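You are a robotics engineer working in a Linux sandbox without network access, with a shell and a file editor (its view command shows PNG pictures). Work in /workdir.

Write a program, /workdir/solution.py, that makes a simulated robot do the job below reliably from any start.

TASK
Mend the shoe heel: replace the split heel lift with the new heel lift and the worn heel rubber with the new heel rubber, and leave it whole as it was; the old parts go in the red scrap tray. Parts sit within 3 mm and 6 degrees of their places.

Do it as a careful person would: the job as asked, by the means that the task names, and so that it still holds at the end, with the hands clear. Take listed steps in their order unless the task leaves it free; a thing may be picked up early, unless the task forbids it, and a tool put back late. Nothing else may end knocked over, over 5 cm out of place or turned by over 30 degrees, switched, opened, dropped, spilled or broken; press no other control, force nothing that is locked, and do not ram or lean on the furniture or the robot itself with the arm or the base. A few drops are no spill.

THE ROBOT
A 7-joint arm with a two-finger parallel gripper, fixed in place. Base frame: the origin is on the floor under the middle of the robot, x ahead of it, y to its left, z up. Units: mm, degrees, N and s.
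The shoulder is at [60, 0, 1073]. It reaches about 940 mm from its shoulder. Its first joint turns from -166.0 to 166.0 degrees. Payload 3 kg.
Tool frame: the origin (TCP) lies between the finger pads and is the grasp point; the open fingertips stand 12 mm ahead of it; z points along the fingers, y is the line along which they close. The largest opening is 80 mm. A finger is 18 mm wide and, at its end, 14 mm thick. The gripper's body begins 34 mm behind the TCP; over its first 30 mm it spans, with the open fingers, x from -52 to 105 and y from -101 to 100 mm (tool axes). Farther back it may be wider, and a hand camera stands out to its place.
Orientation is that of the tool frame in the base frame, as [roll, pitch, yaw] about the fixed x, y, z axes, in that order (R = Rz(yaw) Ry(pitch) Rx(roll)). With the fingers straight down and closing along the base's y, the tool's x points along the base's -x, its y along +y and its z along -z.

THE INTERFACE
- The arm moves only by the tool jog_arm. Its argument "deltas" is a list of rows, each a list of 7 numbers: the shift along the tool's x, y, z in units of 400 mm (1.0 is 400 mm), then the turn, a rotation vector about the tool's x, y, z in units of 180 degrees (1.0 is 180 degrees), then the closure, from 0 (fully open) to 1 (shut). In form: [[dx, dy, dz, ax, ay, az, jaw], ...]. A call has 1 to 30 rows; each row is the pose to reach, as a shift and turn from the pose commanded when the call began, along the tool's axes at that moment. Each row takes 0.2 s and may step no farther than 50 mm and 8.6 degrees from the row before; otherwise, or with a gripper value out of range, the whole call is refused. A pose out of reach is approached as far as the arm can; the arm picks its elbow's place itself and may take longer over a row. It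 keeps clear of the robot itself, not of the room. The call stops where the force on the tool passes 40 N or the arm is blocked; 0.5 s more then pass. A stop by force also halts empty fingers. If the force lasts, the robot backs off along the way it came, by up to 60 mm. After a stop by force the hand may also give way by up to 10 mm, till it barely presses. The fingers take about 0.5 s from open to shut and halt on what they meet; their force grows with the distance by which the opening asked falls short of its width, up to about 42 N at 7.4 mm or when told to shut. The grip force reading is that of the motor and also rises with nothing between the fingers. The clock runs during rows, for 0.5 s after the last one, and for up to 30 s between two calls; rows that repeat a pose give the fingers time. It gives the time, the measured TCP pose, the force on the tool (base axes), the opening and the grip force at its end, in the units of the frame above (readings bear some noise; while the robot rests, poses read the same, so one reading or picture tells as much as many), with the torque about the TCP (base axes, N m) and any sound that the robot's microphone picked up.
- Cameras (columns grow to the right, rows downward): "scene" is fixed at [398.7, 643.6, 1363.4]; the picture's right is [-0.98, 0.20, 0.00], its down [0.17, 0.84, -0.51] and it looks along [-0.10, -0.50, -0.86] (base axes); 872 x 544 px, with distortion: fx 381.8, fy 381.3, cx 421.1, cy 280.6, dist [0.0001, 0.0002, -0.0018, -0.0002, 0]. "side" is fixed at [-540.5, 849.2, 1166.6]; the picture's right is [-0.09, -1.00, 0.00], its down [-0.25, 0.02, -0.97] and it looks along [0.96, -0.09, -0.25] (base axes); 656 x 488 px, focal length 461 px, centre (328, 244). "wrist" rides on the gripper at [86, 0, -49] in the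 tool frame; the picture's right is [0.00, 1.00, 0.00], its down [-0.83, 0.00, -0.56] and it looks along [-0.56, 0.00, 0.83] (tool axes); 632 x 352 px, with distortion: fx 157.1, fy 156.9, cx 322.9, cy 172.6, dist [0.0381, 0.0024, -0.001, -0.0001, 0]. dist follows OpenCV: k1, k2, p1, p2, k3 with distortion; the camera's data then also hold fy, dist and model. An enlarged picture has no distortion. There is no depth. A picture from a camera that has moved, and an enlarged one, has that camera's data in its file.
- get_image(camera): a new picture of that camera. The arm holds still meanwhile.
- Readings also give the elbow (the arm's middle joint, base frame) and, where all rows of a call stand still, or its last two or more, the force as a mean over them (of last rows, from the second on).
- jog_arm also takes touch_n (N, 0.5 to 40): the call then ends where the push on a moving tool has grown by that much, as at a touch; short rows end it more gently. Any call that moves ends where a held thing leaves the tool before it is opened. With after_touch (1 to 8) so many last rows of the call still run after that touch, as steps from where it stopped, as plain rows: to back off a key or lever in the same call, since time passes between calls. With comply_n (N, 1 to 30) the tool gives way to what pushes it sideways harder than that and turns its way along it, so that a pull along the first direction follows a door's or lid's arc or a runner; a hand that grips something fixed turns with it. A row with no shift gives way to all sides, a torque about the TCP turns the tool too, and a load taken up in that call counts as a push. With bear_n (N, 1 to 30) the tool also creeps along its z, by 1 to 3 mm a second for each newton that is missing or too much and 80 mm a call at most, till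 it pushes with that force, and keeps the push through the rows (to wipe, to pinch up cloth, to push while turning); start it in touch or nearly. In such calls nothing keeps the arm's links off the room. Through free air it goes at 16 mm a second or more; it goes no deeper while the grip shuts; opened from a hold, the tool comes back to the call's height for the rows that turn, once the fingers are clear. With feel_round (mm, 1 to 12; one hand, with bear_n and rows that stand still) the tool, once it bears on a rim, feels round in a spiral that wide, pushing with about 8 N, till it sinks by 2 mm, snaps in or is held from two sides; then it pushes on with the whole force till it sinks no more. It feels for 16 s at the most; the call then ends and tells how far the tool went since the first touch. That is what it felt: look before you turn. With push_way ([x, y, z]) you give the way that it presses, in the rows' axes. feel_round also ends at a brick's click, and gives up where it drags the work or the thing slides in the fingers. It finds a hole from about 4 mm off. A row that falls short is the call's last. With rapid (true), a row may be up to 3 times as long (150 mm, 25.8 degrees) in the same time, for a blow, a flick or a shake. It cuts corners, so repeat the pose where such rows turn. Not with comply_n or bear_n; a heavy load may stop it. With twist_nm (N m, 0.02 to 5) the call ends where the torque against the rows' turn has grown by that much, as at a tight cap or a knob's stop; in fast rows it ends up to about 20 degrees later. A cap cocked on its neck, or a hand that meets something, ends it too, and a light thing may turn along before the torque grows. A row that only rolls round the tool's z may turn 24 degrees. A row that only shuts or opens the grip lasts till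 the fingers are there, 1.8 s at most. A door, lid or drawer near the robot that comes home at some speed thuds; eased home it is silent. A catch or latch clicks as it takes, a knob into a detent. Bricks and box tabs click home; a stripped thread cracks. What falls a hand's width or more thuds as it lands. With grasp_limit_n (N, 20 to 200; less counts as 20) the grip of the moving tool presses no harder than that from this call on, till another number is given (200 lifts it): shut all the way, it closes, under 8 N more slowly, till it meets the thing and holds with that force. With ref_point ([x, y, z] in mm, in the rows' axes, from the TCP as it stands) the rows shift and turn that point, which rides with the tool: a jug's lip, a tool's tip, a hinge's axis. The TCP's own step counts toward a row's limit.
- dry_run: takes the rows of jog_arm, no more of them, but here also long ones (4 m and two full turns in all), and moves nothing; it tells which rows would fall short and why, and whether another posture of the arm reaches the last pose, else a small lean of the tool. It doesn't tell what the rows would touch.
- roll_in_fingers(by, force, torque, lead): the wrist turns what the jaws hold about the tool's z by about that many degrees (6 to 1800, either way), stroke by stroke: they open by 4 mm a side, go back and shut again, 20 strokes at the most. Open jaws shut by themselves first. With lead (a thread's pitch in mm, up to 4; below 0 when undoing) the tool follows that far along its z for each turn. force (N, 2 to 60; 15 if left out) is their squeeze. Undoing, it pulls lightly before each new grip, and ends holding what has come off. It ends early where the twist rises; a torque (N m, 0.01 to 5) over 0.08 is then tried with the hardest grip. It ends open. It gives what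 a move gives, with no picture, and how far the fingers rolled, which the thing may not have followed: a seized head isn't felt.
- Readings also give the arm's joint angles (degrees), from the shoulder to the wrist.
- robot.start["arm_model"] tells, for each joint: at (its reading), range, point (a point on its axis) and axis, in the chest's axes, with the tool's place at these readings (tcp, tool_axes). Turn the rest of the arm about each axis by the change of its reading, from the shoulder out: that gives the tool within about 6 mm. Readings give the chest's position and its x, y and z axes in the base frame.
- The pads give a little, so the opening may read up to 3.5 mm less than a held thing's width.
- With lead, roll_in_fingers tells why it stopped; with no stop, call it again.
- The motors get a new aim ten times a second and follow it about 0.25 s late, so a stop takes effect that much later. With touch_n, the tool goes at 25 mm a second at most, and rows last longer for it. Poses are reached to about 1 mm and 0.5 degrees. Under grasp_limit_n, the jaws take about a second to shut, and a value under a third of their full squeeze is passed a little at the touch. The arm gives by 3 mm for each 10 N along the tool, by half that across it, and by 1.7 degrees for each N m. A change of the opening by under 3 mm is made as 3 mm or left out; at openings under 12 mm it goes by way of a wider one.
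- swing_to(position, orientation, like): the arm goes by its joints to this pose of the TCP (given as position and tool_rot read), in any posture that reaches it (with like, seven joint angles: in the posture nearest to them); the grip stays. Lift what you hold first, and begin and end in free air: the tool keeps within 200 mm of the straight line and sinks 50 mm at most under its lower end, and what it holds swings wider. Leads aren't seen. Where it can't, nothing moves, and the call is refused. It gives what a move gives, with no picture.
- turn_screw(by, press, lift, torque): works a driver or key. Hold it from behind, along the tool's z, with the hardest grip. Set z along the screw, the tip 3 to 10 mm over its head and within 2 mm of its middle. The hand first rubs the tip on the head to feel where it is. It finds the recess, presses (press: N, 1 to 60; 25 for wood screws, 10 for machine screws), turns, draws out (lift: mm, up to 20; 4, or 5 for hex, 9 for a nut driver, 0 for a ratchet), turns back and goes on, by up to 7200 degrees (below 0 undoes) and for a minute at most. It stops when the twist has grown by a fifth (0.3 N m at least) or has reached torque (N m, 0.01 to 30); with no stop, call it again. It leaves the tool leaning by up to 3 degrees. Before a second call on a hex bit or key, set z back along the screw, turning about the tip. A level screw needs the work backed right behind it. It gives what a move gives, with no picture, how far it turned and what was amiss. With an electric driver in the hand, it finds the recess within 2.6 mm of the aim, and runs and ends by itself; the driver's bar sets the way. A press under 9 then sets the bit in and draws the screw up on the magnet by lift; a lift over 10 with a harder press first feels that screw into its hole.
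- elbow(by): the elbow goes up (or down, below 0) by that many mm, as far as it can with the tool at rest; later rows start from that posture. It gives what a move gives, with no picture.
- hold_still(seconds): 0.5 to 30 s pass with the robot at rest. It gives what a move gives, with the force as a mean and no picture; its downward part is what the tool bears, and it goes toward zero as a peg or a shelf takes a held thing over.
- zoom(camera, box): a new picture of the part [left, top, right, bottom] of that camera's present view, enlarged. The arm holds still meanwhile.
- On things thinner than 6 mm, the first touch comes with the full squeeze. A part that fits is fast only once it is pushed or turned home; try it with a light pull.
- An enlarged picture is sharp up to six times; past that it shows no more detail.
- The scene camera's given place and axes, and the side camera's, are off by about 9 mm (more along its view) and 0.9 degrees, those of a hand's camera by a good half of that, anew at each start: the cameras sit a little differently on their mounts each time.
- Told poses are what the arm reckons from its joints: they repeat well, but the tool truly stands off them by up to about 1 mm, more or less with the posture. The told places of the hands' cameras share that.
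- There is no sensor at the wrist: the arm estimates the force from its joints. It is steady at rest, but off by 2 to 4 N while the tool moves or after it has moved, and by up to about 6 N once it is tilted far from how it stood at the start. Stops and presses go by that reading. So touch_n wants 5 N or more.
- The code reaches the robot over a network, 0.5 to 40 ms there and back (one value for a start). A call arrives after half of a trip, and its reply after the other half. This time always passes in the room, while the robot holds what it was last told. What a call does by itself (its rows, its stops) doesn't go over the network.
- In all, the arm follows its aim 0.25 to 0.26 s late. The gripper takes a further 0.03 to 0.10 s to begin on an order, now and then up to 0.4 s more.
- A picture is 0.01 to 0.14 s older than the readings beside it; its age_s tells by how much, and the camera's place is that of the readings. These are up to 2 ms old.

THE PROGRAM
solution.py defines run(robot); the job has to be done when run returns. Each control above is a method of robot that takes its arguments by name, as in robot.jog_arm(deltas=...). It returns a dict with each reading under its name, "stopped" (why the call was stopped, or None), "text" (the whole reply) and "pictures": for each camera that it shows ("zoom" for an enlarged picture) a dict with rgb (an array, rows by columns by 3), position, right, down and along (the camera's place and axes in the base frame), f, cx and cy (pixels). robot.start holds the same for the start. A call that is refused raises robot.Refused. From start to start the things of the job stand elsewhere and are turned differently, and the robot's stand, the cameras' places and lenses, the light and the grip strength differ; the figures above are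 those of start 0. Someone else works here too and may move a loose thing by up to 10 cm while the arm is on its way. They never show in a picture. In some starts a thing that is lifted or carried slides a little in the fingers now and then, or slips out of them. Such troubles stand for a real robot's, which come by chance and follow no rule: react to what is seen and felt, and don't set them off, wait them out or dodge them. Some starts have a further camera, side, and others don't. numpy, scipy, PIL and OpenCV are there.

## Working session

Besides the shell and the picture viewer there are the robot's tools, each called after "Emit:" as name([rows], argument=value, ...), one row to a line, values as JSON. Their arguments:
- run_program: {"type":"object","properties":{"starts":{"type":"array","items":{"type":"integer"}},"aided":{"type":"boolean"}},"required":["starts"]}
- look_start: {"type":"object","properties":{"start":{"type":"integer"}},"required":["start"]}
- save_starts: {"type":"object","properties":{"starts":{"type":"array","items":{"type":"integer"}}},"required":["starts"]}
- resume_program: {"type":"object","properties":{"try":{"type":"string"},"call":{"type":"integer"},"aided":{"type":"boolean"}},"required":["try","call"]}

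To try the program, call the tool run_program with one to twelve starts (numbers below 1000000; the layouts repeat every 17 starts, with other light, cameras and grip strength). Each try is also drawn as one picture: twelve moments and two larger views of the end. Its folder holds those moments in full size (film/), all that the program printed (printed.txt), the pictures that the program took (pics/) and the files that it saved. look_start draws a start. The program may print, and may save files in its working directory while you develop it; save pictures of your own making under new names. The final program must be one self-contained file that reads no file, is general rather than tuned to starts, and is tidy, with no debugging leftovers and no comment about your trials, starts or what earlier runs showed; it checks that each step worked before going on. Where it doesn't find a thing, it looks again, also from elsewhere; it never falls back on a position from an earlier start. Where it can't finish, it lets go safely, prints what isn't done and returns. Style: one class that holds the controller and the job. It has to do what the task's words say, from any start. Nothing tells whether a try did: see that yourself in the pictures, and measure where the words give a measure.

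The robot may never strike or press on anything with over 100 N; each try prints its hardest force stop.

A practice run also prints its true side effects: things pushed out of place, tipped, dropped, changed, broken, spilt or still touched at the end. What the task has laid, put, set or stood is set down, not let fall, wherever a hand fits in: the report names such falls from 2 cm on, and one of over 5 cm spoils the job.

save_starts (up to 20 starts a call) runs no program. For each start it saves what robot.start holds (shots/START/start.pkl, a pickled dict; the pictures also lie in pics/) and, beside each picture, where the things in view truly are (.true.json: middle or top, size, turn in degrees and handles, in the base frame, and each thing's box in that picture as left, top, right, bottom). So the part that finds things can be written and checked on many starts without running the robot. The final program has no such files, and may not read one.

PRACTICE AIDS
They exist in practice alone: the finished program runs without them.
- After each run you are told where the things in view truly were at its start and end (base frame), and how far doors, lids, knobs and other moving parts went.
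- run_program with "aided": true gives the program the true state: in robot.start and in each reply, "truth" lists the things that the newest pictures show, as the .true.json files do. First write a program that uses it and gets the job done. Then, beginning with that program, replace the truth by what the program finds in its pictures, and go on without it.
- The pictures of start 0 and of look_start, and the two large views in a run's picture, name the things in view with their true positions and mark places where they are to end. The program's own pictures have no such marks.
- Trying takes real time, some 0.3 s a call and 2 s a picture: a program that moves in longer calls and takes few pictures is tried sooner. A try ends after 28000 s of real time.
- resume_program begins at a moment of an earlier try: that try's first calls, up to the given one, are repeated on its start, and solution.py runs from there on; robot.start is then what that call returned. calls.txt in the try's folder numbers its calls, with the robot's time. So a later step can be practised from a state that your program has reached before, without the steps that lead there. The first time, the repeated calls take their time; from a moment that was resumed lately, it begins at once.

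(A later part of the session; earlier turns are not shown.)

```bash
cd /workdir/dev; f(){ grep -v "^ *spot v.* y.*p-\?[1-5][0-9]\.[0-9] r.*->" $1; }; f ../runs/014_start37/log.txt | awk '/FUZZ DROP/{f=1} f' | head -64 | cut -c1-200; echo; f ../runs/014_start40/log.txt | awk '/FUZZ DROP/{f=1} f' | grep -v "matches" | head -110 | cut -c1-200
```

```text
   #100 t164 n13 (-3.4 -111.4 147.6 y-83.1 p0.0 r0.3) F [-0.2, -0.7, -0.4] w 64.8 g 0.1 heard: thud FUZZ DROP
 !! the split heel lift is not in the fingers
BACK_OFF 
   #101 t166 n3 (-3.6 -111.5 147.8 y-83.0 p0.0 r0.3) F [0.2, -0.4, -0.4] w 78.8 g 0.1 
   #102 t166 n2 (-3.9 -111.5 164.5 y-83.0 p-0.1 r0.3) F [0.0, -0.3, -0.9] w 78.8 g 0.0 
   #103 t168 n3 (-3.9 -111.5 164.2 y-83.0 p0.0 r0.3) F [0.1, -0.3, -0.8] w 78.8 g 0.1 
SCRAP split heel lift
 FIND_PART split heel lift
    #104 t171 n14 (-58.6 -111.6 189.1 y-0.2 p0.4 r0.0) F [0.2, -0.7, -0.2] w 78.8 g 0.1 
    truth split lift (0.1 -86.4 4.0 y-59.8 p0.0 r0.0)
  spot v23 split heel lift (-3.4 -111.4 0.0 y0.0 p0.0 r0.0) -> [(3.2 -90.8 0.0 y-60.3 p0.0 r-0.0) 0.85] 0.9s
 FIND_TRAY 
    #106 t175 n12 (249.5 -32.7 190.8 y-0.2 p0.2 r-0.1) F [-0.2, -0.4, 0.9] w 78.8 g 0.1 
  matches v24 tray [[55.0, -85.0], [55. -> [[1.71 (308.4 -33.6 28.0 y0.0 p0.0 r0.0)]] 0.1s
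  matches v24 tray [[55.0, -85.0], [55. -> [[1.64 (304.8 -33.6 28.0 y0.0 p0.0 r0.0)]] 0.1s
 PICK_UP split heel lift
  plan_grasp split heel lift (3.2 -90.8 0.0 y-60.3 p0.0 r-0.0) -> None 0.1s
  DRAG_OUT split heel lift
   plan_drag split heel lift (3.2 -90.8 0.0 y-60.3 p0.0 r-0.0) 5 -> [(-43.2 -98.7 20.0 y-80.3 p0.0 r0.0) (-103.2 -98.9 20.0 y-80.3 p0.0 r0.0)] 4.0s
     #108 t180 n3 (249.3 -32.7 190.8 y-0.1 p0.3 r-0.1) F [-0.2, -0.4, 1.0] w 78.8 g 0.1 
     #109 t185 n20 (-43.6 -98.5 89.9 y-80.4 p0.1 r0.0) F [-0.1, -1.5, -0.8] w 78.8 g 0.1 
     #110 t188 n13 t=10.0 (-42.8 -98.2 27.5 y-80.4 p0.2 r0.0) F [0.5, -0.2, -0.2] w 78.8 g 0.0 
     #111 t190 n12 t=10.0 (-42.9 -99.2 21.5 y-80.4 p0.0 r-0.2) F [0.3, -0.3, 0.2] w 78.8 g 0.1 stops so far: 1, the hardest at 40 N stopped in row 10: the force on the tool passed its limit at 40 N (t
     #112 t191 n6 t=10.0 (-42.9 -99.1 20.2 y-80.4 p0.1 r-0.1) F [0.1, -0.9, -0.9] w 78.8 g 0.0 stops so far: 2, the hardest at 40 N stopped in row 1: the force on the tool passed its limit at 40 N (th
     #113 t194 n16 (-104.3 -98.2 19.8 y-80.3 p-0.0 r-0.6) F [0.3, -1.0, 9.8] w 78.9 g 0.1 stops so far: 2, the hardest at 40 N
     #114 t196 n7 (-101.3 -100.0 82.0 y-80.4 p0.3 r0.5) F [-0.3, -0.3, -1.1] w 78.8 g 0.0 stops so far: 2, the hardest at 40 N
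 FIND_PART split heel lift
    #115 t200 n13 (-112.1 -91.0 190.2 y-0.2 p-0.2 r-0.2) F [-1.1, -0.9, -0.2] w 78.8 g 0.0 stops so far: 2, the hardest at 40 N
    truth split lift (-52.3 -86.6 4.0 y-59.8 p0.0 r0.0)
  spot v25 split heel lift (-56.8 -91.0 0.0 y0.0 p0.0 r0.0) -> [(-49.7 -90.8 0.0 y-60.2 p-0.0 r-0.0) 0.85] 0.9s
 PICK_UP split heel lift
  plan_grasp split heel lift (-49.7 -90.8 0.0 y-60.2 p-0.0 r-0.0) -> [(-46.3 -95.7 13.2 y-78.2 p-0.0 r0.0) 80.00] 0.2s
    #117 t202 n3 (-112.1 -91.0 190.2 y-0.2 p-0.2 r-0.2) F [-1.1, -0.9, -0.2] w 78.8 g 0.1 stops so far: 2, the hardest at 40 N
    #118 t206 n20 (-46.9 -95.9 83.0 y-78.2 p-0.2 r-0.0) F [-0.2, -0.2, 1.1] w 78.8 g 0.0 stops so far: 2, the hardest at 40 N
  spot v26 split heel lift (-49.7 -90.8 0.0 y-60.2 p-0.0 r-0.0) -> [(-49.6 -90.9 0.1 y-60.1 p-0.3 r0.1) 0.96] 0.1s
    #120 t209 n12 t=10.0 (-46.6 -95.4 24.8 y-78.2 p-0.2 r-0.0) F [0.0, -0.9, 0.3] w 78.8 g 0.1 stops so far: 2, the hardest at 40 N
    #121 t211 n6 t=10.0 (-45.9 -95.4 13.2 y-78.2 p-0.2 r-0.0) F [-0.6, -1.5, -0.2] w 78.8 g 0.0 stops so far: 2, the hardest at 40 N
    #122 t212 n3 (-45.8 -95.3 13.3 y-78.3 p-0.4 r0.1) F [-1.1, -1.1, -0.3] w 56.4 g 37.6 stops so far: 2, the hardest at 40 N
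    #123 t214 n6 (-45.8 -95.9 55.2 y-78.3 p-0.4 r0.1) F [-0.6, -1.3, -1.1] w 56.4 g 37.8 stops so far: 2, the hardest at 40 N
  CHECK_LOAD 
     truth split lift (-48.7 -91.5 46.0 y-70.8 p0.0 r0.0)
   fit v27 split heel lift (-49.8 -91.6 41.9 y-60.1 p-0.3 r0.1) -> [(-47.7 -98.1 45.0 y-60.6 p4.1 r0.6) 0.24] 0.0s
   spot v27 split heel lift (-49.8 -91.6 41.9 y-60.1 p-0.3 r0.1) -> [(-46.5 -96.6 42.2 y-71.1 p0.0 r0.3) 0.95] 0.1s
   load [-1.0, -0.6, 0.6, 0.4, -0.4, 7.2]
   #125 t215 n4 (-46.0 -119.3 55.6 y-89.6 p-0.2 r-0.1) F [-0.7, -0.2, -0.8] w 56.4 g 37.7 stops so far: 2, the hardest at 40 N
   #126 t218 n10 (199.9 -120.3 61.9 y-90.1 p-0.1 r-0.1) F [-1.2, 0.1, -0.7] w 56.4 g 37.7 stops so far: 2, the hardest at 40 N
 plan_scrapping  -> (304.8 -6.6 4.0 y-30.0 p0.0 r0.0) 2.8s
 SET_DOWN (304.8 -6.6 4.0 y-30.0 p0.0 r0.0) 6.00
    #127 t224 n16 (304.2 -6.2 59.1 y-37.5 p-0.4 r-0.3) F [-0.5, -0.3, 0.2] w 56.4 g 37.4 stops so far: 2, the hardest at 40 N
  CHECK_LOAD 
     truth split lift (300.2 -3.8 50.0 y-29.8 p0.0 r0.0)tilt1
   fit v28 split heel lift (304.2 -6.8 46.3 y-30.3 p0.1 r0.7) -> [(304.2 -6.9 46.3 y-30.3 p0.1 r0.6) 0.94] 0.0s
   spot v28 split heel lift (304.2 -6.8 46.3 y-30.3 p0.1 r0.7) -> [(304.2 -6.9 46.3 y-30.3 p0.1 r0.6) 0.94] 0.2s
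   load [-1.0, -0.6, 0.6, 0.4, -0.5, 7.2]
    #129 t226 n1 (304.3 -6.1 59.0 y-37.0 p-0.6 r0.1) F [-0.6, -0.6, 0.3] w 56.4 g 37.7 stops so far: 2, the hardest at 40 N
    #130 t227 n6 t=10.0 (304.4 -5.4 30.9 y-37.0 p-0.6 r0.1) F [-0.8, -0.6, 0.1] w 56.4 g 37.7 stops so far: 2, the hardest at 40 N
    #131 t230 n11 t=10.0 (305.1 -5.5 17.3 y-36.9 p-0.6 r0.2) F [-1.3, -1.1, 3.1] w 56.4 g 37.8 stops so far: 2, the hardest at 40 N
    #132 t231 n3 (305.0 -5.4 16.3 y-37.3 p-0.5 r0.0) F [-1.1, -0.2, 1.2] w 62.4 g 0.0 stops so far: 2, the hardest at 40 N
    #133 t233 n7 (304.7 -5.4 85.9 y-37.3 p-0.5 r0.1) F [-0.1, -0.4, -0.7] w 62.4 g 0.0 stops so far: 2, the hardest at 40 N
 FIND_TRAY 
    #134 t235 n8 (249.5 -33.7 189.4 y-0.2 p0.1 r-0.1) F [-0.7, -0.6, -0.6] w 62.4 g 0.1 stops so far: 2, the hardest at 40 N
    truth split lift (300.9 -3.1 8.0 y-29.8 p0.0 r0.0) worn rubber (304.7 -64.6 8.0 y-44.8 p0.0 r0.0) red scrap tray (307.4 -32.1 4.0 y0.2 p0.0 r0.0) red scrap tray (307.4 -32.1 14.0 y0.2 p0.0 r0.0)
  matches v29 tray [[55.0, -85.0], [55. -> [[1.55 (308.8 -33.6 28.0 y0.0 p0.0 r0.0)]] 0.1s
  matches v29 tray [[55.0, -85.0], [55. -> [[1.53 (306.4 -32.4 28.0 y0.0 p0.0 r0.0)]] 0.1s

    #162 t341 n4 t=10.0 (307.6 -73.1 44.1 y-135.6 p10.8 r-0.2) F [0.7, -0.4, -1.0] w 54.6 g 0.1 stops so far: 2, the hardest at 40 N FUZZ DROP
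  !! the worn heel rubber is not in the fingers
 !! the worn heel rubber is not in the fingers
BACK_OFF 
   #163 t342 n3 (307.6 -73.1 44.1 y-135.6 p10.8 r-0.2) F [0.8, -0.4, -1.0] w 68.6 g 0.1 stops so far: 2, the hardest at 40 N
   #164 t345 n13 (307.5 -73.5 164.4 y-135.6 p10.8 r-0.2) F [-0.7, -0.8, -0.6] w 68.6 g 0.1 stops so far: 2, the hardest at 40 N
   #165 t346 n3 (307.5 -73.5 164.4 y-135.6 p10.8 r-0.2) F [-0.7, -0.7, -0.6] w 80.1 g 0.1 stops so far: 2, the hardest at 40 N
SCRAP worn heel rubber
 FIND_PART worn heel rubber
    #166 t351 n22 (253.2 -73.5 190.0 y0.1 p-0.0 r-0.1) F [1.1, -0.6, -0.6] w 80.1 g 0.1 stops so far: 2, the hardest at 40 N
    truth worn rubber (299.6 -83.4 8.1 y44.9 p0.0 r0.0)tilt180
  spot v38 worn heel rubber (307.6 -73.1 0.0 y0.0 p0.0 r0.0) -> [(299.4 -82.4 8.0 y44.5 p-0.0 r-0.0) 0.93] 1.0s
 FIND_TRAY 
    #168 t354 n4 (249.8 -35.1 190.1 y0.1 p-0.0 r-0.1) F [1.4, -1.4, -1.5] w 80.1 g 0.1 stops so far: 2, the hardest at 40 N
 spot v39 worn heel rubber (304.8 -34.8 4.0 y0.0 p0.0 r0.0) -> [(298.5 -83.2 4.0 y44.7 p0.0 r0.0) 0.89] 0.4s
PARK small heel lift
 PULL_OFF small heel lift
    #170 t357 n11 (-42.2 -1.1 165.1 y0.1 p0.1 r-0.1) F [2.2, -1.8, -0.7] w 80.1 g 0.0 stops so far: 2, the hardest at 40 N
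  uppermost v40 [red heel lift small heel lift] -> [small heel lift (-0.2 0.0 99.9 y-0.0 p-0.0 r-0.0)] 0.1s
    #172 t358 n3 (-42.1 -1.1 165.2 y0.1 p-0.0 r-0.1) F [2.3, -1.9, -0.7] w 66.1 g 0.1 stops so far: 2, the hardest at 40 N
    #173 t359 n2 (0.3 -0.2 165.8 y0.1 p-0.1 r-0.1) F [0.6, 0.6, -0.4] w 66.1 g 0.0 stops so far: 2, the hardest at 40 N
    #174 t360 n4 (0.5 -0.2 127.8 y0.1 p0.1 r-0.1) F [1.3, 0.0, 1.7] w 66.1 g 0.0 stops so far: 2, the hardest at 40 N
    #175 t362 n7 t=10.0 (0.3 -0.3 113.8 y-0.4 p-0.0 r-0.1) F [0.6, -1.1, 1.2] w 66.1 g 0.0 stops so far: 2, the hardest at 40 N
    #176 t364 n3 (0.3 -0.3 113.9 y-0.4 p-0.0 r-0.1) F [0.7, -1.2, 1.2] w 49.0 g 31.6 stops so far: 2, the hardest at 40 N
    #177 t365 n4 (0.5 -0.3 121.8 y-0.4 p-0.0 r-0.1) F [-0.4, 0.4, -1.2] w 49.0 g 31.8 stops so far: 2, the hardest at 40 N
    #178 t366 n5 (0.5 0.4 146.4 y0.1 p0.0 r-0.0) F [-0.1, -0.1, -0.7] w 49.0 g 32.4 stops so far: 2, the hardest at 40 N
 plan_parking  -> (-165.0 -55.0 0.0 y0.0 p0.0 r0.0) 0.4s
   #179 t370 n14 (-220.3 -55.1 85.4 y0.0 p-0.3 r-0.0) F [1.8, -1.9, -0.6] w 49.0 g 31.8 stops so far: 2, the hardest at 40 N
   truth broad lift (-5.0 -0.3 80.1 y-0.1 p0.0 r0.0) small lift (-222.9 -55.3 76.1 y-0.1 p0.0 r0.0)
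 SET_DOWN (-165.0 -55.0 0.0 y0.0 p0.0 r0.0) 14
    #181 t372 n4 (-164.7 -55.7 56.8 y-0.4 p-0.1 r-0.1) F [-0.1, 0.4, -0.8] w 49.0 g 31.9 stops so far: 2, the hardest at 40 N
  CHECK_LOAD 
     truth small lift (-166.3 -55.3 47.1 y-0.1 p0.0 r0.0)
   fit v42 small heel lift (-165.1 -55.0 42.8 y-0.1 p-0.2 r0.0) -> [(-165.5 -55.7 42.6 y-0.1 p-0.4 r-0.0) 0.97] 0.0s
   spot v42 small heel lift (-165.1 -55.0 42.8 y-0.1 p-0.2 r0.0) -> [(-165.5 -55.7 42.6 y-0.1 p-0.4 r-0.0) 0.97] 0.2s
   load [-0.3, -0.4, -0.6, -0.2, 0.2, 0.3]
    #183 t373 n1 (-163.7 -54.3 56.5 y-0.4 p-0.1 r-0.1) F [0.0, 0.2, -0.1] w 49.0 g 31.8 stops so far: 2, the hardest at 40 N
    #184 t374 n6 t=10.0 (-164.0 -54.5 27.9 y-0.4 p0.4 r0.0) F [1.0, -1.1, 0.7] w 49.0 g 32.3 stops so far: 2, the hardest at 40 N
    #185 t377 n11 t=10.0 (-164.3 -54.5 13.8 y-0.4 p0.3 r-0.1) F [-0.7, -0.2, 2.1] w 49.0 g 32.1 stops so far: 2, the hardest at 40 N
    #186 t379 n3 (-164.4 -54.6 12.4 y-0.4 p0.3 r0.0) F [-1.4, -0.3, -0.7] w 63.0 g 0.1 stops so far: 2, the hardest at 40 N
    #187 t381 n8 (-164.0 -55.1 83.4 y-0.4 p0.2 r0.0) F [1.4, -0.1, 0.0] w 63.0 g 0.0 stops so far: 2, the hardest at 40 N
PARK red heel lift
 PULL_OFF red heel lift
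    #188 t383 n7 (-42.4 0.8 164.8 y0.1 p0.1 r0.2) F [0.6, -0.4, 0.6] w 63.0 g 0.0 stops so far: 2, the hardest at 40 N
    truth small lift (-167.0 -54.6 4.1 y-0.1 p0.0 r0.0)
  uppermost v43 [split heel lift red heel lift] -> [red heel lift (-0.1 -0.3 91.4 y-0.0 p0.4 r-0.1)] 0.2s
    #190 t384 n3 (-42.4 0.8 164.6 y0.1 p0.1 r0.2) F [0.7, -0.5, 0.5] w 68.9 g 0.1 stops so far: 2, the hardest at 40 N
    #191 t385 n2 (-0.8 -0.2 165.1 y0.1 p0.0 r0.2) F [-0.2, -0.7, -1.8] w 68.9 g 0.1 stops so far: 2, the hardest at 40 N
    #192 t387 n5 (-0.7 0.3 119.4 y0.1 p0.1 r0.2) F [0.4, -1.5, -1.2] w 68.9 g 0.0 stops so far: 2, the hardest at 40 N
    #193 t389 n7 t=10.0 (-1.4 -0.5 106.1 y-0.2 p-0.2 r-0.1) F [0.4, -1.0, 0.3] w 68.9 g 0.0 stops so far: 2, the hardest at 40 N
    #194 t390 n3 (-1.4 -0.5 106.0 y-0.2 p-0.2 r-0.0) F [0.3, -0.8, -0.6] w 52.1 g 32.1 stops so far: 2, the hardest at 40 N
    #195 t391 n4 (-1.0 -0.4 113.5 y-0.2 p-0.2 r-0.0) F [0.2, -0.5, -1.2] w 52.1 g 32.0 stops so far: 2, the hardest at 40 N
    #196 t393 n7 (-1.1 -0.5 146.8 y-0.2 p-0.2 r-0.0) F [-1.5, -1.6, -0.6] w 52.1 g 32.0 stops so far: 2, the hardest at 40 N
 plan_parking  -> (-270.0 -70.0 0.0 y0.0 p0.0 r0.0) 0.6s
   #197 t398 n17 (-325.4 -70.4 84.2 y-0.2 p-0.1 r-0.0) F [-0.9, 0.4, -0.9] w 52.1 g 32.4 stops so far: 2, the hardest at 40 N
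   truth red lift (-326.8 -70.0 74.1 y-0.1 p0.0 r0.0)
 SET_DOWN (-270.0 -70.0 0.0 y0.0 p0.0 r0.0) 14
    #199 t399 n4 (-270.7 -70.6 56.0 y-0.2 p-0.1 r-0.0) F [0.0, -1.6, -1.7] w 52.1 g 32.0 stops so far: 2, the hardest at 40 N
  CHECK_LOAD 
     truth red lift (-272.4 -70.8 46.1 y-0.1 p0.0 r0.0)
   fit v45 red heel lift (-269.4 -70.4 41.7 y-0.0 p-0.0 r0.1) -> [(-270.0 -71.0 41.1 y-0.1 p-0.1 r0.0) 1.00] 0.0s
   spot v45 red heel lift (-269.4 -70.4 41.7 y-0.0 p-0.0 r0.1) -> [(-270.0 -71.0 41.1 y-0.1 p-0.1 r0.0) 1.00] 0.2s
   load [0.0, -0.4, -1.2, -0.1, -0.1, 0.1]
    #201 t400 n1 (-270.8 -69.5 56.8 y-0.2 p-0.2 r-0.1) F [-0.4, -0.9, -0.9] w 52.1 g 32.1 stops so far: 2, the hardest at 40 N
    #202 t402 n6 t=10.0 (-270.8 -69.8 28.9 y-0.2 p-0.1 r-0.1) F [-0.3, -1.1, -1.1] w 52.1 g 31.9 stops so far: 2, the hardest at 40 N
    #203 t404 n11 t=10.0 (-270.5 -69.4 14.0 y-0.2 p-0.1 r-0.0) F [0.6, -0.7, 1.7] w 52.1 g 32.0 stops so far: 2, the hardest at 40 N
    #204 t406 n3 (-270.4 -69.5 13.0 y-0.2 p-0.1 r-0.0) F [0.2, -0.4, -0.2] w 66.1 g 0.1 stops so far: 2, the hardest at 40 N
    #205 t408 n8 (-270.4 -69.9 83.0 y-0.2 p-0.2 r-0.0) F [0.9, -1.3, -1.0] w 66.1 g 0.2 stops so far: 2, the hardest at 40 N
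SCRAP split heel lift
 FIND_TRAY 
    #206 t412 n20 (215.3 -36.0 190.9 y0.1 p0.0 r-0.0) F [1.4, -0.3, -0.4] w 66.1 g 0.1 stops so far: 2, the hardest at 40 N
    #207 t414 n4 (249.3 -34.0 190.6 y0.0 p0.2 r-0.1) F [-0.4, -1.8, -0.4] w 66.1 g 0.1 stops so far: 2, the hardest at 40 N
    truth red lift (-272.4 -69.4 4.1 y-0.1 p0.0 r0.0)
 PULL_OFF split heel lift
    #209 t417 n11 (-42.7 -0.0 165.4 y0.0 p0.2 r-0.0) F [3.0, -0.8, -1.0] w 66.1 g 0.1 stops so far: 2, the hardest at 40 N
  uppermost v47 [broad heel lift split heel lift] -> [split heel lift (-0.1 -0.4 84.4 y-0.1 p-0.3 r0.0)] 0.2s
    #211 t418 n3 (-42.5 -0.0 165.4 y0.0 p0.2 r-0.0) F [3.0, -0.7, -1.1] w 72.1 g 0.0 stops so far: 2, the hardest at 40 N
    #212 t419 n2 (-2.1 0.3 165.9 y0.0 p0.1 r-0.1) F [-0.5, -0.3, 0.4] w 72.1 g 0.2 stops so far: 2, the hardest at 40 N
    #213 t421 n6 (-1.9 -0.5 112.0 y0.0 p0.1 r-0.1) F [1.2, 0.2, -0.4] w 72.1 g 0.1 stops so far: 2, the hardest at 40 N
    #214 t423 n8 t=10.0 (-1.6 0.5 97.6 y0.0 p0.1 r-0.1) F [1.7, 0.3, 0.0] w 72.1 g 0.1 stops so far: 2, the hardest at 40 N
    #215 t424 n3 (-1.6 -0.3 97.6 y0.0 p-0.1 r0.2) F [1.0, -0.1, 0.1] w 54.9 g 32.3 stops so far: 2, the hardest at 40 N
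    #216 t426 n5 (-2.1 -0.3 105.2 y0.0 p-0.1 r0.2) F [2.4, -0.9, -1.6] w 54.9 g 32.0 stops so far: 2, the hardest at 40 N
    #217 t428 n9 (-1.1 -0.8 145.9 y0.0 p-0.1 r0.2) F [0.1, -1.3, -1.2] w 54.9 g 31.8 stops so far: 2, the hardest at 40 N
   #218 t432 n17 (-1.0 -119.6 145.6 y-90.1 p-0.1 r0.2) F [0.5, 0.8, -0.4] w 54.9 g 31.8 stops so far: 2, the hardest at 40 N
   #219 t435 n9 (199.8 -120.2 61.9 y-90.1 p-0.1 r0.2) F [0.3, -1.1, 0.1] w 54.9 g 32.2 stops so far: 2, the hardest at 40 N
 plan_scrapping  -> (304.8 -4.8 4.0 y-45.0 p0.0 r0.0) 0.4s
 SET_DOWN (304.8 -4.8 4.0 y-45.0 p0.0 r0.0) 6.00
    #220 t439 n15 (304.2 -4.2 59.9 y-45.2 p-0.3 r-0.0) F [0.3, -0.3, 0.2] w 54.9 g 31.7 stops so far: 2, the hardest at 40 N
  CHECK_LOAD 
     truth split lift (302.6 -2.7 50.1 y-45.1 p0.0 r0.0)
   fit v48 split heel lift (305.4 -5.3 46.3 y-45.3 p-0.2 r0.3) -> [(305.6 -5.7 46.4 y-45.2 p-0.1 r-0.1) 0.92] 0.0s
   spot v48 split heel lift (305.4 -5.3 46.3 y-45.3 p-0.2 r0.3) -> [(305.6 -5.7 46.4 y-45.2 p-0.1 r-0.1) 0.92] 0.2s
   load [0.4, -0.3, -0.1, -0.1, -0.2, -0.0]
    #222 t440 n1 (304.2 -3.0 59.9 y-45.2 p-0.3 r-0.0) F [0.8, 0.3, 0.6] w 54.9 g 31.7 stops so far: 2, the hardest at 40 N
    #223 t441 n6 t=10.0 (304.2 -3.5 31.5 y-45.2 p-0.3 r-0.1) F [1.0, 0.4, 0.0] w 54.9 g 31.8 stops so far: 2, the hardest at 40 N
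    #224 t444 n11 t=10.0 (303.8 -3.0 17.6 y-45.2 p-0.3 r-0.0) F [0.0, 0.2, 1.5] w 54.9 g 32.3 stops so far: 2, the hardest at 40 N
    #225 t445 n3 (303.8 -3.4 16.4 y-45.2 p-0.3 r-0.0) F [-0.6, 0.6, -0.7] w 61.2 g 0.1 stops so far: 2, the hardest at 40 N
    #226 t447 n7 (303.8 -3.5 86.0 y-45.2 p-0.3 r-0.0) F [1.1, -1.8, -1.6] w 61.2 g 0.1 stops so far: 2, the hardest at 40 N
 FIND_TRAY 
    #227 t450 n9 (249.5 -34.9 190.0 y-0.1 p0.1 r-0.1) F [2.5, -1.3, -0.5] w 61.2 g 0.0 stops so far: 2, the hardest at 40 N
    truth split lift (301.8 -0.6 8.1 y-45.1 p0.0 r0.0) worn rubber (298.9 -82.6 8.1 y44.9 p0.0 r0.0)tilt180
 spot v49 split heel lift (304.8 -34.8 4.0 y0.0 p0.0 r0.0) -> [(304.2 -4.1 4.0 y-45.2 p0.0 r0.0) 0.91] 0.7s
REFIT new heel lift
 PUT_ON new heel lift
    #229 t453 n11 (-42.9 -1.2 164.4 y-0.1 p0.1 r-0.1) F [-0.2, 0.1, -1.1] w 61.2 g 0.2 stops so far: 2, the hardest at 40 N
  fit_edges v50 pin_edges (-0.0 0.0 0.0 y0.0 p0.0 r0.0) -> [(0.0 -0.3 -0.0 y-0.0 p0.0 r0.0) 0.92] 0.0s
  PICK_UP new heel lift
   plan_grasp new heel lift (-55.1 -102.9 -0.0 y-140.0 p0.0 r-0.0) -> [(-53.9 -101.9 13.2 y-140.0 p0.0 r0.0) 73.80] 0.1s
     #231 t455 n3 (-42.8 -1.1 164.4 y-0.1 p0.1 r-0.1) F [-0.3, 0.1, -1.2] w 74.2 g 0.1 stops so far: 2, the hardest at 40 N
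     #232 t459 n20 (-54.3 -102.7 164.8 y-140.0 p0.2 r-0.2) F [-0.3, -0.1, 1.0] w 74.2 g 0.0 stops so far: 2, the hardest at 40 N
```

```bash
cd /workdir/dev; sed -i "s/extra = \[l for l in r\['text'\].split('\\\\n') if not l.startswith((/&'stops so far', /" wrap.py; grep -n "extra =" wrap.py | cut -c1-160; f(){ grep -v "^ *spot v.* y.*p-\?[1-5][0-9]\.[0-9] r.*->" $1 | sed 's/stops so far: [0-9]*, the hardest at [0-9]* N//'; }; f ../runs/014_start40/log.txt | awk '/PULL_OFF worn/{f=1} /FUZZ DROP/{f=0} f' | grep -v "matches\|^ *spot.* 0\.[0-3][0-9]\]" | cut -c1-175 | sed -n '9,150p' | grep -v "n3 .*g 0\.[0-2] *$"; grep -c "passed its limit" ../runs/01*/log.txt | grep -v ":0"
```

```text
70:        extra = [l for l in r['text'].split('\n') if not l.startswith(('stops so far', 't:', 'position', 'tool_rot', 'ft_force', 'moment', 'width', 'gripper_
    #41 t69 n5 (2.0 -0.6 129.6 y-0.1 p-0.1 r-0.0) F [0.9, -0.2, -1.6] w 46.5 g 31.9 heard: pop
    #42 t70 n4 (1.9 -0.8 146.8 y-0.1 p-0.1 r-0.0) F [0.2, -1.5, -3.0] w 46.5 g 32.1 
   #43 t73 n15 (2.6 -88.4 146.6 y-66.6 p-0.4 r0.1) F [-0.9, -1.0, -0.7] w 0.0 g 23.0 heard: thud stopped in row 10: the held thing left the tool
 !! the worn heel rubber is not in the fingers
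BACK_OFF 
   #45 t75 n2 (2.7 -88.3 165.1 y-66.6 p-0.4 r0.1) F [-0.5, -1.3, -1.6] w 60.5 g 0.0 
SCRAP worn heel rubber
 FIND_PART worn heel rubber
    #47 t79 n11 (-52.3 -88.7 190.2 y0.0 p-0.1 r0.0) F [0.6, -1.8, -0.2] w 80.1 g 0.0 
    truth worn rubber (-18.5 -60.4 11.1 y146.9 p0.0 r0.0)tilt165
  spot v13 worn heel rubber (2.6 -88.4 0.0 y0.0 p0.0 r0.0) -> [(-21.0 -59.6 0.0 y146.7 p0.0 r0.0) 0.76] 0.9s
 FIND_TRAY 
    #49 t83 n11 (250.2 -36.4 189.9 y-0.1 p-0.2 r0.1) F [0.1, -2.0, -0.4] w 80.1 g 0.0 
 PICK_UP worn heel rubber
  plan_grasp worn heel rubber (-21.0 -59.6 0.0 y146.7 p0.0 r0.0) -> None 0.1s
  DRAG_OUT worn heel rubber
   plan_drag worn heel rubber (-21.0 -59.6 0.0 y146.7 p0.0 r0.0) 5 -> None 1.0s
   plan_drag worn heel rubber (-21.0 -59.6 0.0 y146.7 p0.0 r0.0) 2 -> None 1.4s
   !! the hand cannot get at the worn heel rubber
  !! the hand cannot get at the worn heel rubber
 !! the hand cannot get at the worn heel rubber
BACK_OFF 
   #52 t88 n2 (248.9 -36.6 199.5 y-0.1 p-0.1 r0.0) F [0.0, -0.6, -0.9] w 80.1 g 0.1 
SCRAP worn heel rubber
 FIND_PART worn heel rubber
    #54 t92 n12 (-76.2 -59.7 189.4 y-0.1 p0.1 r0.1) F [1.1, -0.1, -0.4] w 80.1 g 0.0 
  spot v15 worn heel rubber (-21.0 -59.6 0.0 y0.0 p0.0 r0.0) -> [(-19.1 -60.6 8.0 y148.2 p-0.0 r-0.0) 0.74] 0.9s
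 FIND_TRAY 
    #56 t96 n12 (249.4 -35.4 190.2 y-0.1 p0.1 r0.1) F [0.1, -2.6, -1.4] w 80.1 g 0.1 
 PICK_UP worn heel rubber
  plan_grasp worn heel rubber (-19.1 -60.6 8.0 y148.2 p-0.0 r-0.0) -> None 0.1s
  DRAG_OUT worn heel rubber
   plan_drag worn heel rubber (-19.1 -60.6 8.0 y148.2 p-0.0 r-0.0) 5 -> [(-73.9 -54.1 32.2 y78.2 p25.0 r0.0) (-160.5 -4.1 32.2 y78.2 p25.0 r0.0)] 1.6s
     #59 t104 n22 (-74.1 -54.7 101.9 y78.4 p25.0 r0.1) F [0.5, -0.1, -1.5] w 80.1 g 0.1 
     #60 t107 n13 t=10.0 (-73.9 -53.9 40.2 y78.4 p25.0 r0.1) F [0.6, 0.6, -0.9] w 80.1 g 0.0 
     #61 t110 n13 t=10.0 (-73.9 -54.4 28.2 y78.3 p25.0 r0.1) F [1.5, -0.7, 0.6] w 80.1 g 0.1 
     #62 t114 n20 (-140.2 -15.1 28.1 y78.3 p24.9 r0.2) F [1.4, -1.6, -2.1] w 80.1 g 0.1 
     #63 t116 n6 (-160.3 -3.9 28.0 y78.3 p24.9 r0.2) F [0.5, -1.6, -3.4] w 80.1 g 0.1 
     #64 t118 n8 (-160.0 -4.0 98.2 y78.3 p25.0 r0.1) F [1.1, -0.2, -0.7] w 80.1 g 0.1 
 FIND_PART worn heel rubber
    #65 t122 n16 (-160.0 -10.6 190.2 y-0.1 p-0.3 r-0.1) F [2.0, -0.5, -0.9] w 80.1 g 0.0 
    truth new lift (-52.5 -101.4 4.1 y-140.1 p0.0 r0.0) worn rubber (-22.1 -56.9 11.1 y144.9 p0.0 r0.0)tilt164
  spot v17 worn heel rubber (-105.6 -10.5 0.0 y0.0 p0.0 r0.0) -> [(-27.5 -54.5 8.0 y143.7 p-0.0 r-0.0) 0.42] 0.9s
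    #67 t124 n4 (-164.5 -50.3 189.5 y-0.1 p-0.3 r-0.1) F [2.4, -1.2, -0.1] w 80.1 g 0.1 
  spot v18 worn heel rubber (-110.0 -50.0 0.0 y0.0 p0.0 r0.0) -> [(-68.6 -208.3 -0.0 y91.2 p0.0 r-0.0) 0.53] 1.0s
    #69 t127 n6 (-93.9 70.0 190.4 y0.0 p0.2 r0.0) F [1.9, -1.5, -0.8] w 80.1 g 0.1 
    #71 t130 n9 (-305.5 -30.2 190.0 y0.0 p0.2 r0.0) F [0.5, -1.7, 0.0] w 80.1 g 0.1 
    #73 t134 n12 (4.6 -100.7 189.5 y0.0 p0.1 r0.0) F [0.7, -0.3, -0.7] w 80.1 g 0.1 
  spot v21 worn heel rubber (60.0 -100.0 0.0 y0.0 p0.0 r0.0) -> [(-28.2 -56.2 -0.0 y144.1 p0.0 r-0.0) 0.73] 0.9s
 PICK_UP worn heel rubber
  plan_grasp worn heel rubber (-28.2 -56.2 -0.0 y144.1 p0.0 r-0.0) -> None 0.1s
  DRAG_OUT worn heel rubber
   plan_drag worn heel rubber (-28.2 -56.2 -0.0 y144.1 p0.0 r-0.0) 5 -> None 0.9s
   plan_drag worn heel rubber (-28.2 -56.2 -0.0 y144.1 p0.0 r-0.0) 2 -> None 1.4s
   !! the hand cannot get at the worn heel rubber
  !! the hand cannot get at the worn heel rubber
 !! the hand cannot get at the worn heel rubber
BACK_OFF 
   #76 t139 n2 (5.4 -100.3 200.1 y0.0 p0.1 r0.0) F [1.1, -1.0, -1.3] w 80.1 g 0.1 
SCRAP worn heel rubber
 FIND_PART worn heel rubber
    #78 t142 n5 (-83.2 -56.3 189.8 y-0.1 p0.1 r0.0) F [-1.0, -1.2, -0.3] w 80.1 g 0.1 
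  spot v22 worn heel rubber (-28.2 -56.2 0.0 y0.0 p0.0 r0.0) -> [(-23.9 -57.8 8.0 y145.7 p-0.0 r-0.0) 0.72] 0.9s
 FIND_TRAY 
    #80 t146 n12 (249.9 -35.6 188.9 y-0.1 p-0.2 r-0.0) F [1.3, -0.3, 0.0] w 80.1 g 0.0 
 PICK_UP worn heel rubber
  plan_grasp worn heel rubber (-23.9 -57.8 8.0 y145.7 p-0.0 r-0.0) -> None 0.1s
  DRAG_OUT worn heel rubber
   plan_drag worn heel rubber (-23.9 -57.8 8.0 y145.7 p-0.0 r-0.0) 5 -> [(-83.3 -39.5 32.2 y75.7 p25.0 r0.0) (-169.8 10.6 32.2 y75.7 p25.0 r0.0)] 1.6s
     #83 t154 n22 (-83.2 -39.8 102.0 y75.6 p24.9 r-0.2) F [1.4, -0.5, -1.0] w 80.1 g 0.1 
     #84 t157 n13 t=10.0 (-83.2 -38.9 40.1 y75.6 p24.9 r-0.1) F [-0.1, -0.5, 1.0] w 80.1 g 0.0 
     #85 t160 n12 t=10.0 (-83.8 -38.9 30.5 y75.7 p25.0 r0.2) F [0.5, -2.5, 4.4] w 79.8 g 0.1 
     #86 t164 n20 (-152.2 1.2 28.2 y75.6 p24.9 r-0.1) F [0.1, 0.3, -0.2] w 80.1 g 0.1 
     #87 t166 n5 (-169.8 10.6 27.8 y75.6 p24.9 r-0.1) F [0.8, 0.1, -1.7] w 80.1 g 0.1 
     #88 t168 n8 (-169.9 10.4 98.0 y75.6 p24.9 r-0.2) F [1.5, -0.9, 0.4] w 80.1 g 0.1 
 FIND_PART worn heel rubber
    #89 t172 n16 (-165.0 -7.7 189.9 y-0.4 p0.1 r-0.4) F [0.2, 1.2, -1.2] w 80.1 g 0.2 
    truth new lift (-53.2 -102.1 4.1 y-138.1 p0.0 r0.0) worn rubber (-41.1 -50.5 11.1 y141.9 p0.0 r0.0)tilt166
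  spot v24 worn heel rubber (-110.5 -7.7 0.0 y0.0 p0.0 r0.0) -> [(-41.4 -51.8 0.0 y140.9 p-0.0 r0.0) 0.62] 1.0s
 PICK_UP worn heel rubber
  plan_grasp worn heel rubber (-41.4 -51.8 0.0 y140.9 p-0.0 r0.0) -> None 0.1s
  DRAG_OUT worn heel rubber
   plan_drag worn heel rubber (-41.4 -51.8 0.0 y140.9 p-0.0 r0.0) 5 -> [(-94.1 -18.9 24.2 y60.9 p25.0 r0.0) (-164.7 51.9 24.2 y60.9 p25.0 r0.0)] 1.1s
     #92 t180 n20 (-94.4 -18.9 94.0 y60.6 p25.1 r-0.1) F [1.1, -1.5, -0.5] w 80.1 g 0.0 
     #93 t183 n13 t=10.0 (-93.9 -19.1 32.0 y60.6 p25.1 r-0.1) F [1.9, -0.3, -1.5] w 80.1 g 0.0 
     #94 t185 n12 t=10.0 (-94.7 -18.8 29.5 y60.8 p25.2 r0.4) F [1.9, -2.1, -0.2] w 80.1 g 0.0 stopped in row 8: touch
     #95 t187 n10 t=10.0 (-94.1 -17.9 29.4 y60.8 p24.7 r0.4) F [1.2, -1.2, 1.0] w 80.1 g 0.0 stopped in row 7: touch
     #96 t191 n20 (-151.3 36.2 21.8 y61.0 p24.9 r-0.3) F [1.4, -0.7, -0.9] w 80.1 g 0.1 
     #97 t193 n5 (-165.7 50.8 20.9 y61.0 p24.9 r-0.4) F [2.2, 0.4, -0.9] w 80.1 g 0.0 
     #98 t195 n7 (-164.5 50.7 90.6 y61.0 p24.9 r-0.4) F [1.3, -1.1, -2.0] w 80.1 g 0.1 
 FIND_PART worn heel rubber
    #99 t198 n14 (-166.7 17.4 190.4 y0.1 p-0.1 r-0.1) F [0.7, 0.0, -1.6] w 80.1 g 0.1 
    truth new lift (-53.9 -102.8 4.1 y-138.1 p0.0 r0.0) worn rubber (-48.2 -46.3 11.1 y140.9 p0.0 r0.0)tilt169
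  spot v25 worn heel rubber (-112.1 19.0 0.0 y0.0 p0.0 r0.0) -> [(-49.5 -47.5 0.0 y141.0 p-0.0 r0.0) 0.56] 0.9s
    #101 t200 n4 (-164.0 -51.0 189.5 y0.1 p-0.1 r-0.3) F [1.7, -1.0, -1.5] w 80.1 g 0.0 
  spot v26 worn heel rubber (-110.0 -50.0 0.0 y0.0 p0.0 r0.0) -> [(-50.2 -46.2 8.0 y142.4 p-0.0 r0.0) 0.76] 1.0s
 PICK_UP worn heel rubber
  plan_grasp worn heel rubber (-50.2 -46.2 8.0 y142.4 p-0.0 r0.0) -> None 0.1s
  DRAG_OUT worn heel rubber
   plan_drag worn heel rubber (-50.2 -46.2 8.0 y142.4 p-0.0 r0.0) 5 -> [(-97.5 -17.9 32.2 y62.4 p25.0 r0.0) (-168.1 52.9 32.2 y62.4 p25.0 r0.0)] 2.3s
     #104 t208 n14 (-97.7 -18.3 101.9 y62.3 p25.0 r0.0) F [1.2, -0.7, -1.3] w 80.1 g 0.1 
     #105 t211 n13 t=10.0 (-97.7 -17.9 39.9 y62.3 p25.0 r0.0) F [1.8, -3.4, 0.8] w 80.1 g 0.1 
     #106 t214 n12 t=10.0 (-97.8 -17.9 29.0 y62.4 p25.0 r0.1) F [1.5, -0.5, 0.2] w 79.8 g 0.0 
     #107 t219 n20 (-154.3 38.1 27.9 y62.3 p24.9 r0.0) F [1.0, -1.7, -0.8] w 80.1 g 0.1 
     #108 t220 n5 (-168.3 52.5 27.9 y62.3 p24.9 r0.0) F [1.2, -2.1, -0.3] w 80.1 g 0.2 
     #109 t222 n8 (-168.0 52.3 98.6 y62.3 p25.0 r-0.1) F [0.9, -1.5, -2.6] w 80.1 g 0.2 
 FIND_PART worn heel rubber
    #110 t226 n14 (-175.6 24.7 190.1 y0.0 p0.1 r-0.3) F [1.3, -0.3, -1.3] w 80.1 g 0.1 
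    truth worn rubber (-53.9 -42.0 4.1 y139.9 p0.0 r0.0)tilt180
  spot v27 worn heel rubber (-120.8 24.6 0.0 y0.0 p0.0 r0.0) -> [(-53.6 -42.9 0.0 y140.1 p-0.0 r0.0) 0.68] 1.0s
 PICK_UP worn heel rubber
  plan_grasp worn heel rubber (-53.6 -42.9 0.0 y140.1 p-0.0 r0.0) -> None 0.1s
  DRAG_OUT worn heel rubber
   plan_drag worn heel rubber (-53.6 -42.9 0.0 y140.1 p-0.0 r0.0) 5 -> [(-107.0 -28.8 24.2 y70.1 p25.0 r0.0) (-207.0 -28.7 24.2 y70.1 p25.0 r0.0)] 2.0s
     #113 t234 n15 (-107.4 -29.2 93.5 y69.9 p25.0 r-0.2) F [0.1, -1.6, -1.3] w 80.1 g 0.2 
     #114 t237 n13 t=10.0 (-107.0 -28.3 32.0 y69.9 p25.0 r-0.2) F [0.0, -3.2, -0.8] w 80.1 g 0.1 
     #115 t240 n12 t=10.0 (-107.8 -29.6 23.6 y70.2 p25.0 r0.6) F [1.1, 0.9, -1.7] w 80.1 g 0.0 stopped in row 12: touch
     #116 t241 n4 t=10.0 (-107.0 -28.8 24.1 y70.1 p24.9 r0.0) F [1.3, -2.1, 0.0] w 80.1 g 0.2 stopped in row 4: touch
     #117 t246 n20 (-184.7 -28.9 20.4 y69.9 p25.0 r-0.5) F [2.0, -1.1, -1.7] w 80.1 g 0.0 
     #118 t248 n6 (-207.5 -29.5 19.9 y70.0 p25.0 r-0.5) F [1.8, -0.7, -0.1] w 80.1 g 0.0 
     #119 t250 n8 (-206.8 -29.3 90.5 y70.0 p25.0 r-0.5) F [0.1, -2.7, -2.5] w 80.1 g 0.0 
 FIND_PART worn heel rubber
    #120 t253 n15 (-208.4 -42.9 189.9 y0.1 p-0.1 r-0.3) F [1.0, 0.1, -1.1] w 80.1 g 0.0 
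    truth worn rubber (-80.0 -38.4 4.1 y140.9 p0.0 r0.0)tilt180
  spot v28 worn heel rubber (-153.6 -42.8 0.0 y0.0 p0.0 r0.0) -> [(-81.3 -37.8 8.0 y141.2 p-0.0 r-0.0) 0.57] 1.0s
    #122 t256 n4 (-164.6 -50.8 189.9 y0.1 p-0.1 r-0.3) F [0.9, -1.1, 0.2] w 80.1 g 0.1 
  spot v29 worn heel rubber (-110.0 -50.0 0.0 y0.0 p0.0 r0.0) -> [(-80.8 -37.9 0.0 y141.2 p0.0 r-0.0) 0.88] 1.0s
 PICK_UP worn heel rubber
  plan_grasp worn heel rubber (-80.8 -37.9 0.0 y141.2 p0.0 r-0.0) -> None 0.1s
  DRAG_OUT worn heel rubber
   plan_drag worn heel rubber (-80.8 -37.9 0.0 y141.2 p0.0 r-0.0) 5 -> [(-95.9 -83.2 21.6 y-8.8 p0.0 r-0.0) (-192.5 -108.9 21.6 y-8.8 p0.0 r-0.0)] 4.5s
../runs/012_start10/log.txt:5
../runs/014_start37/log.txt:2
../runs/014_start40/log.txt:2
```

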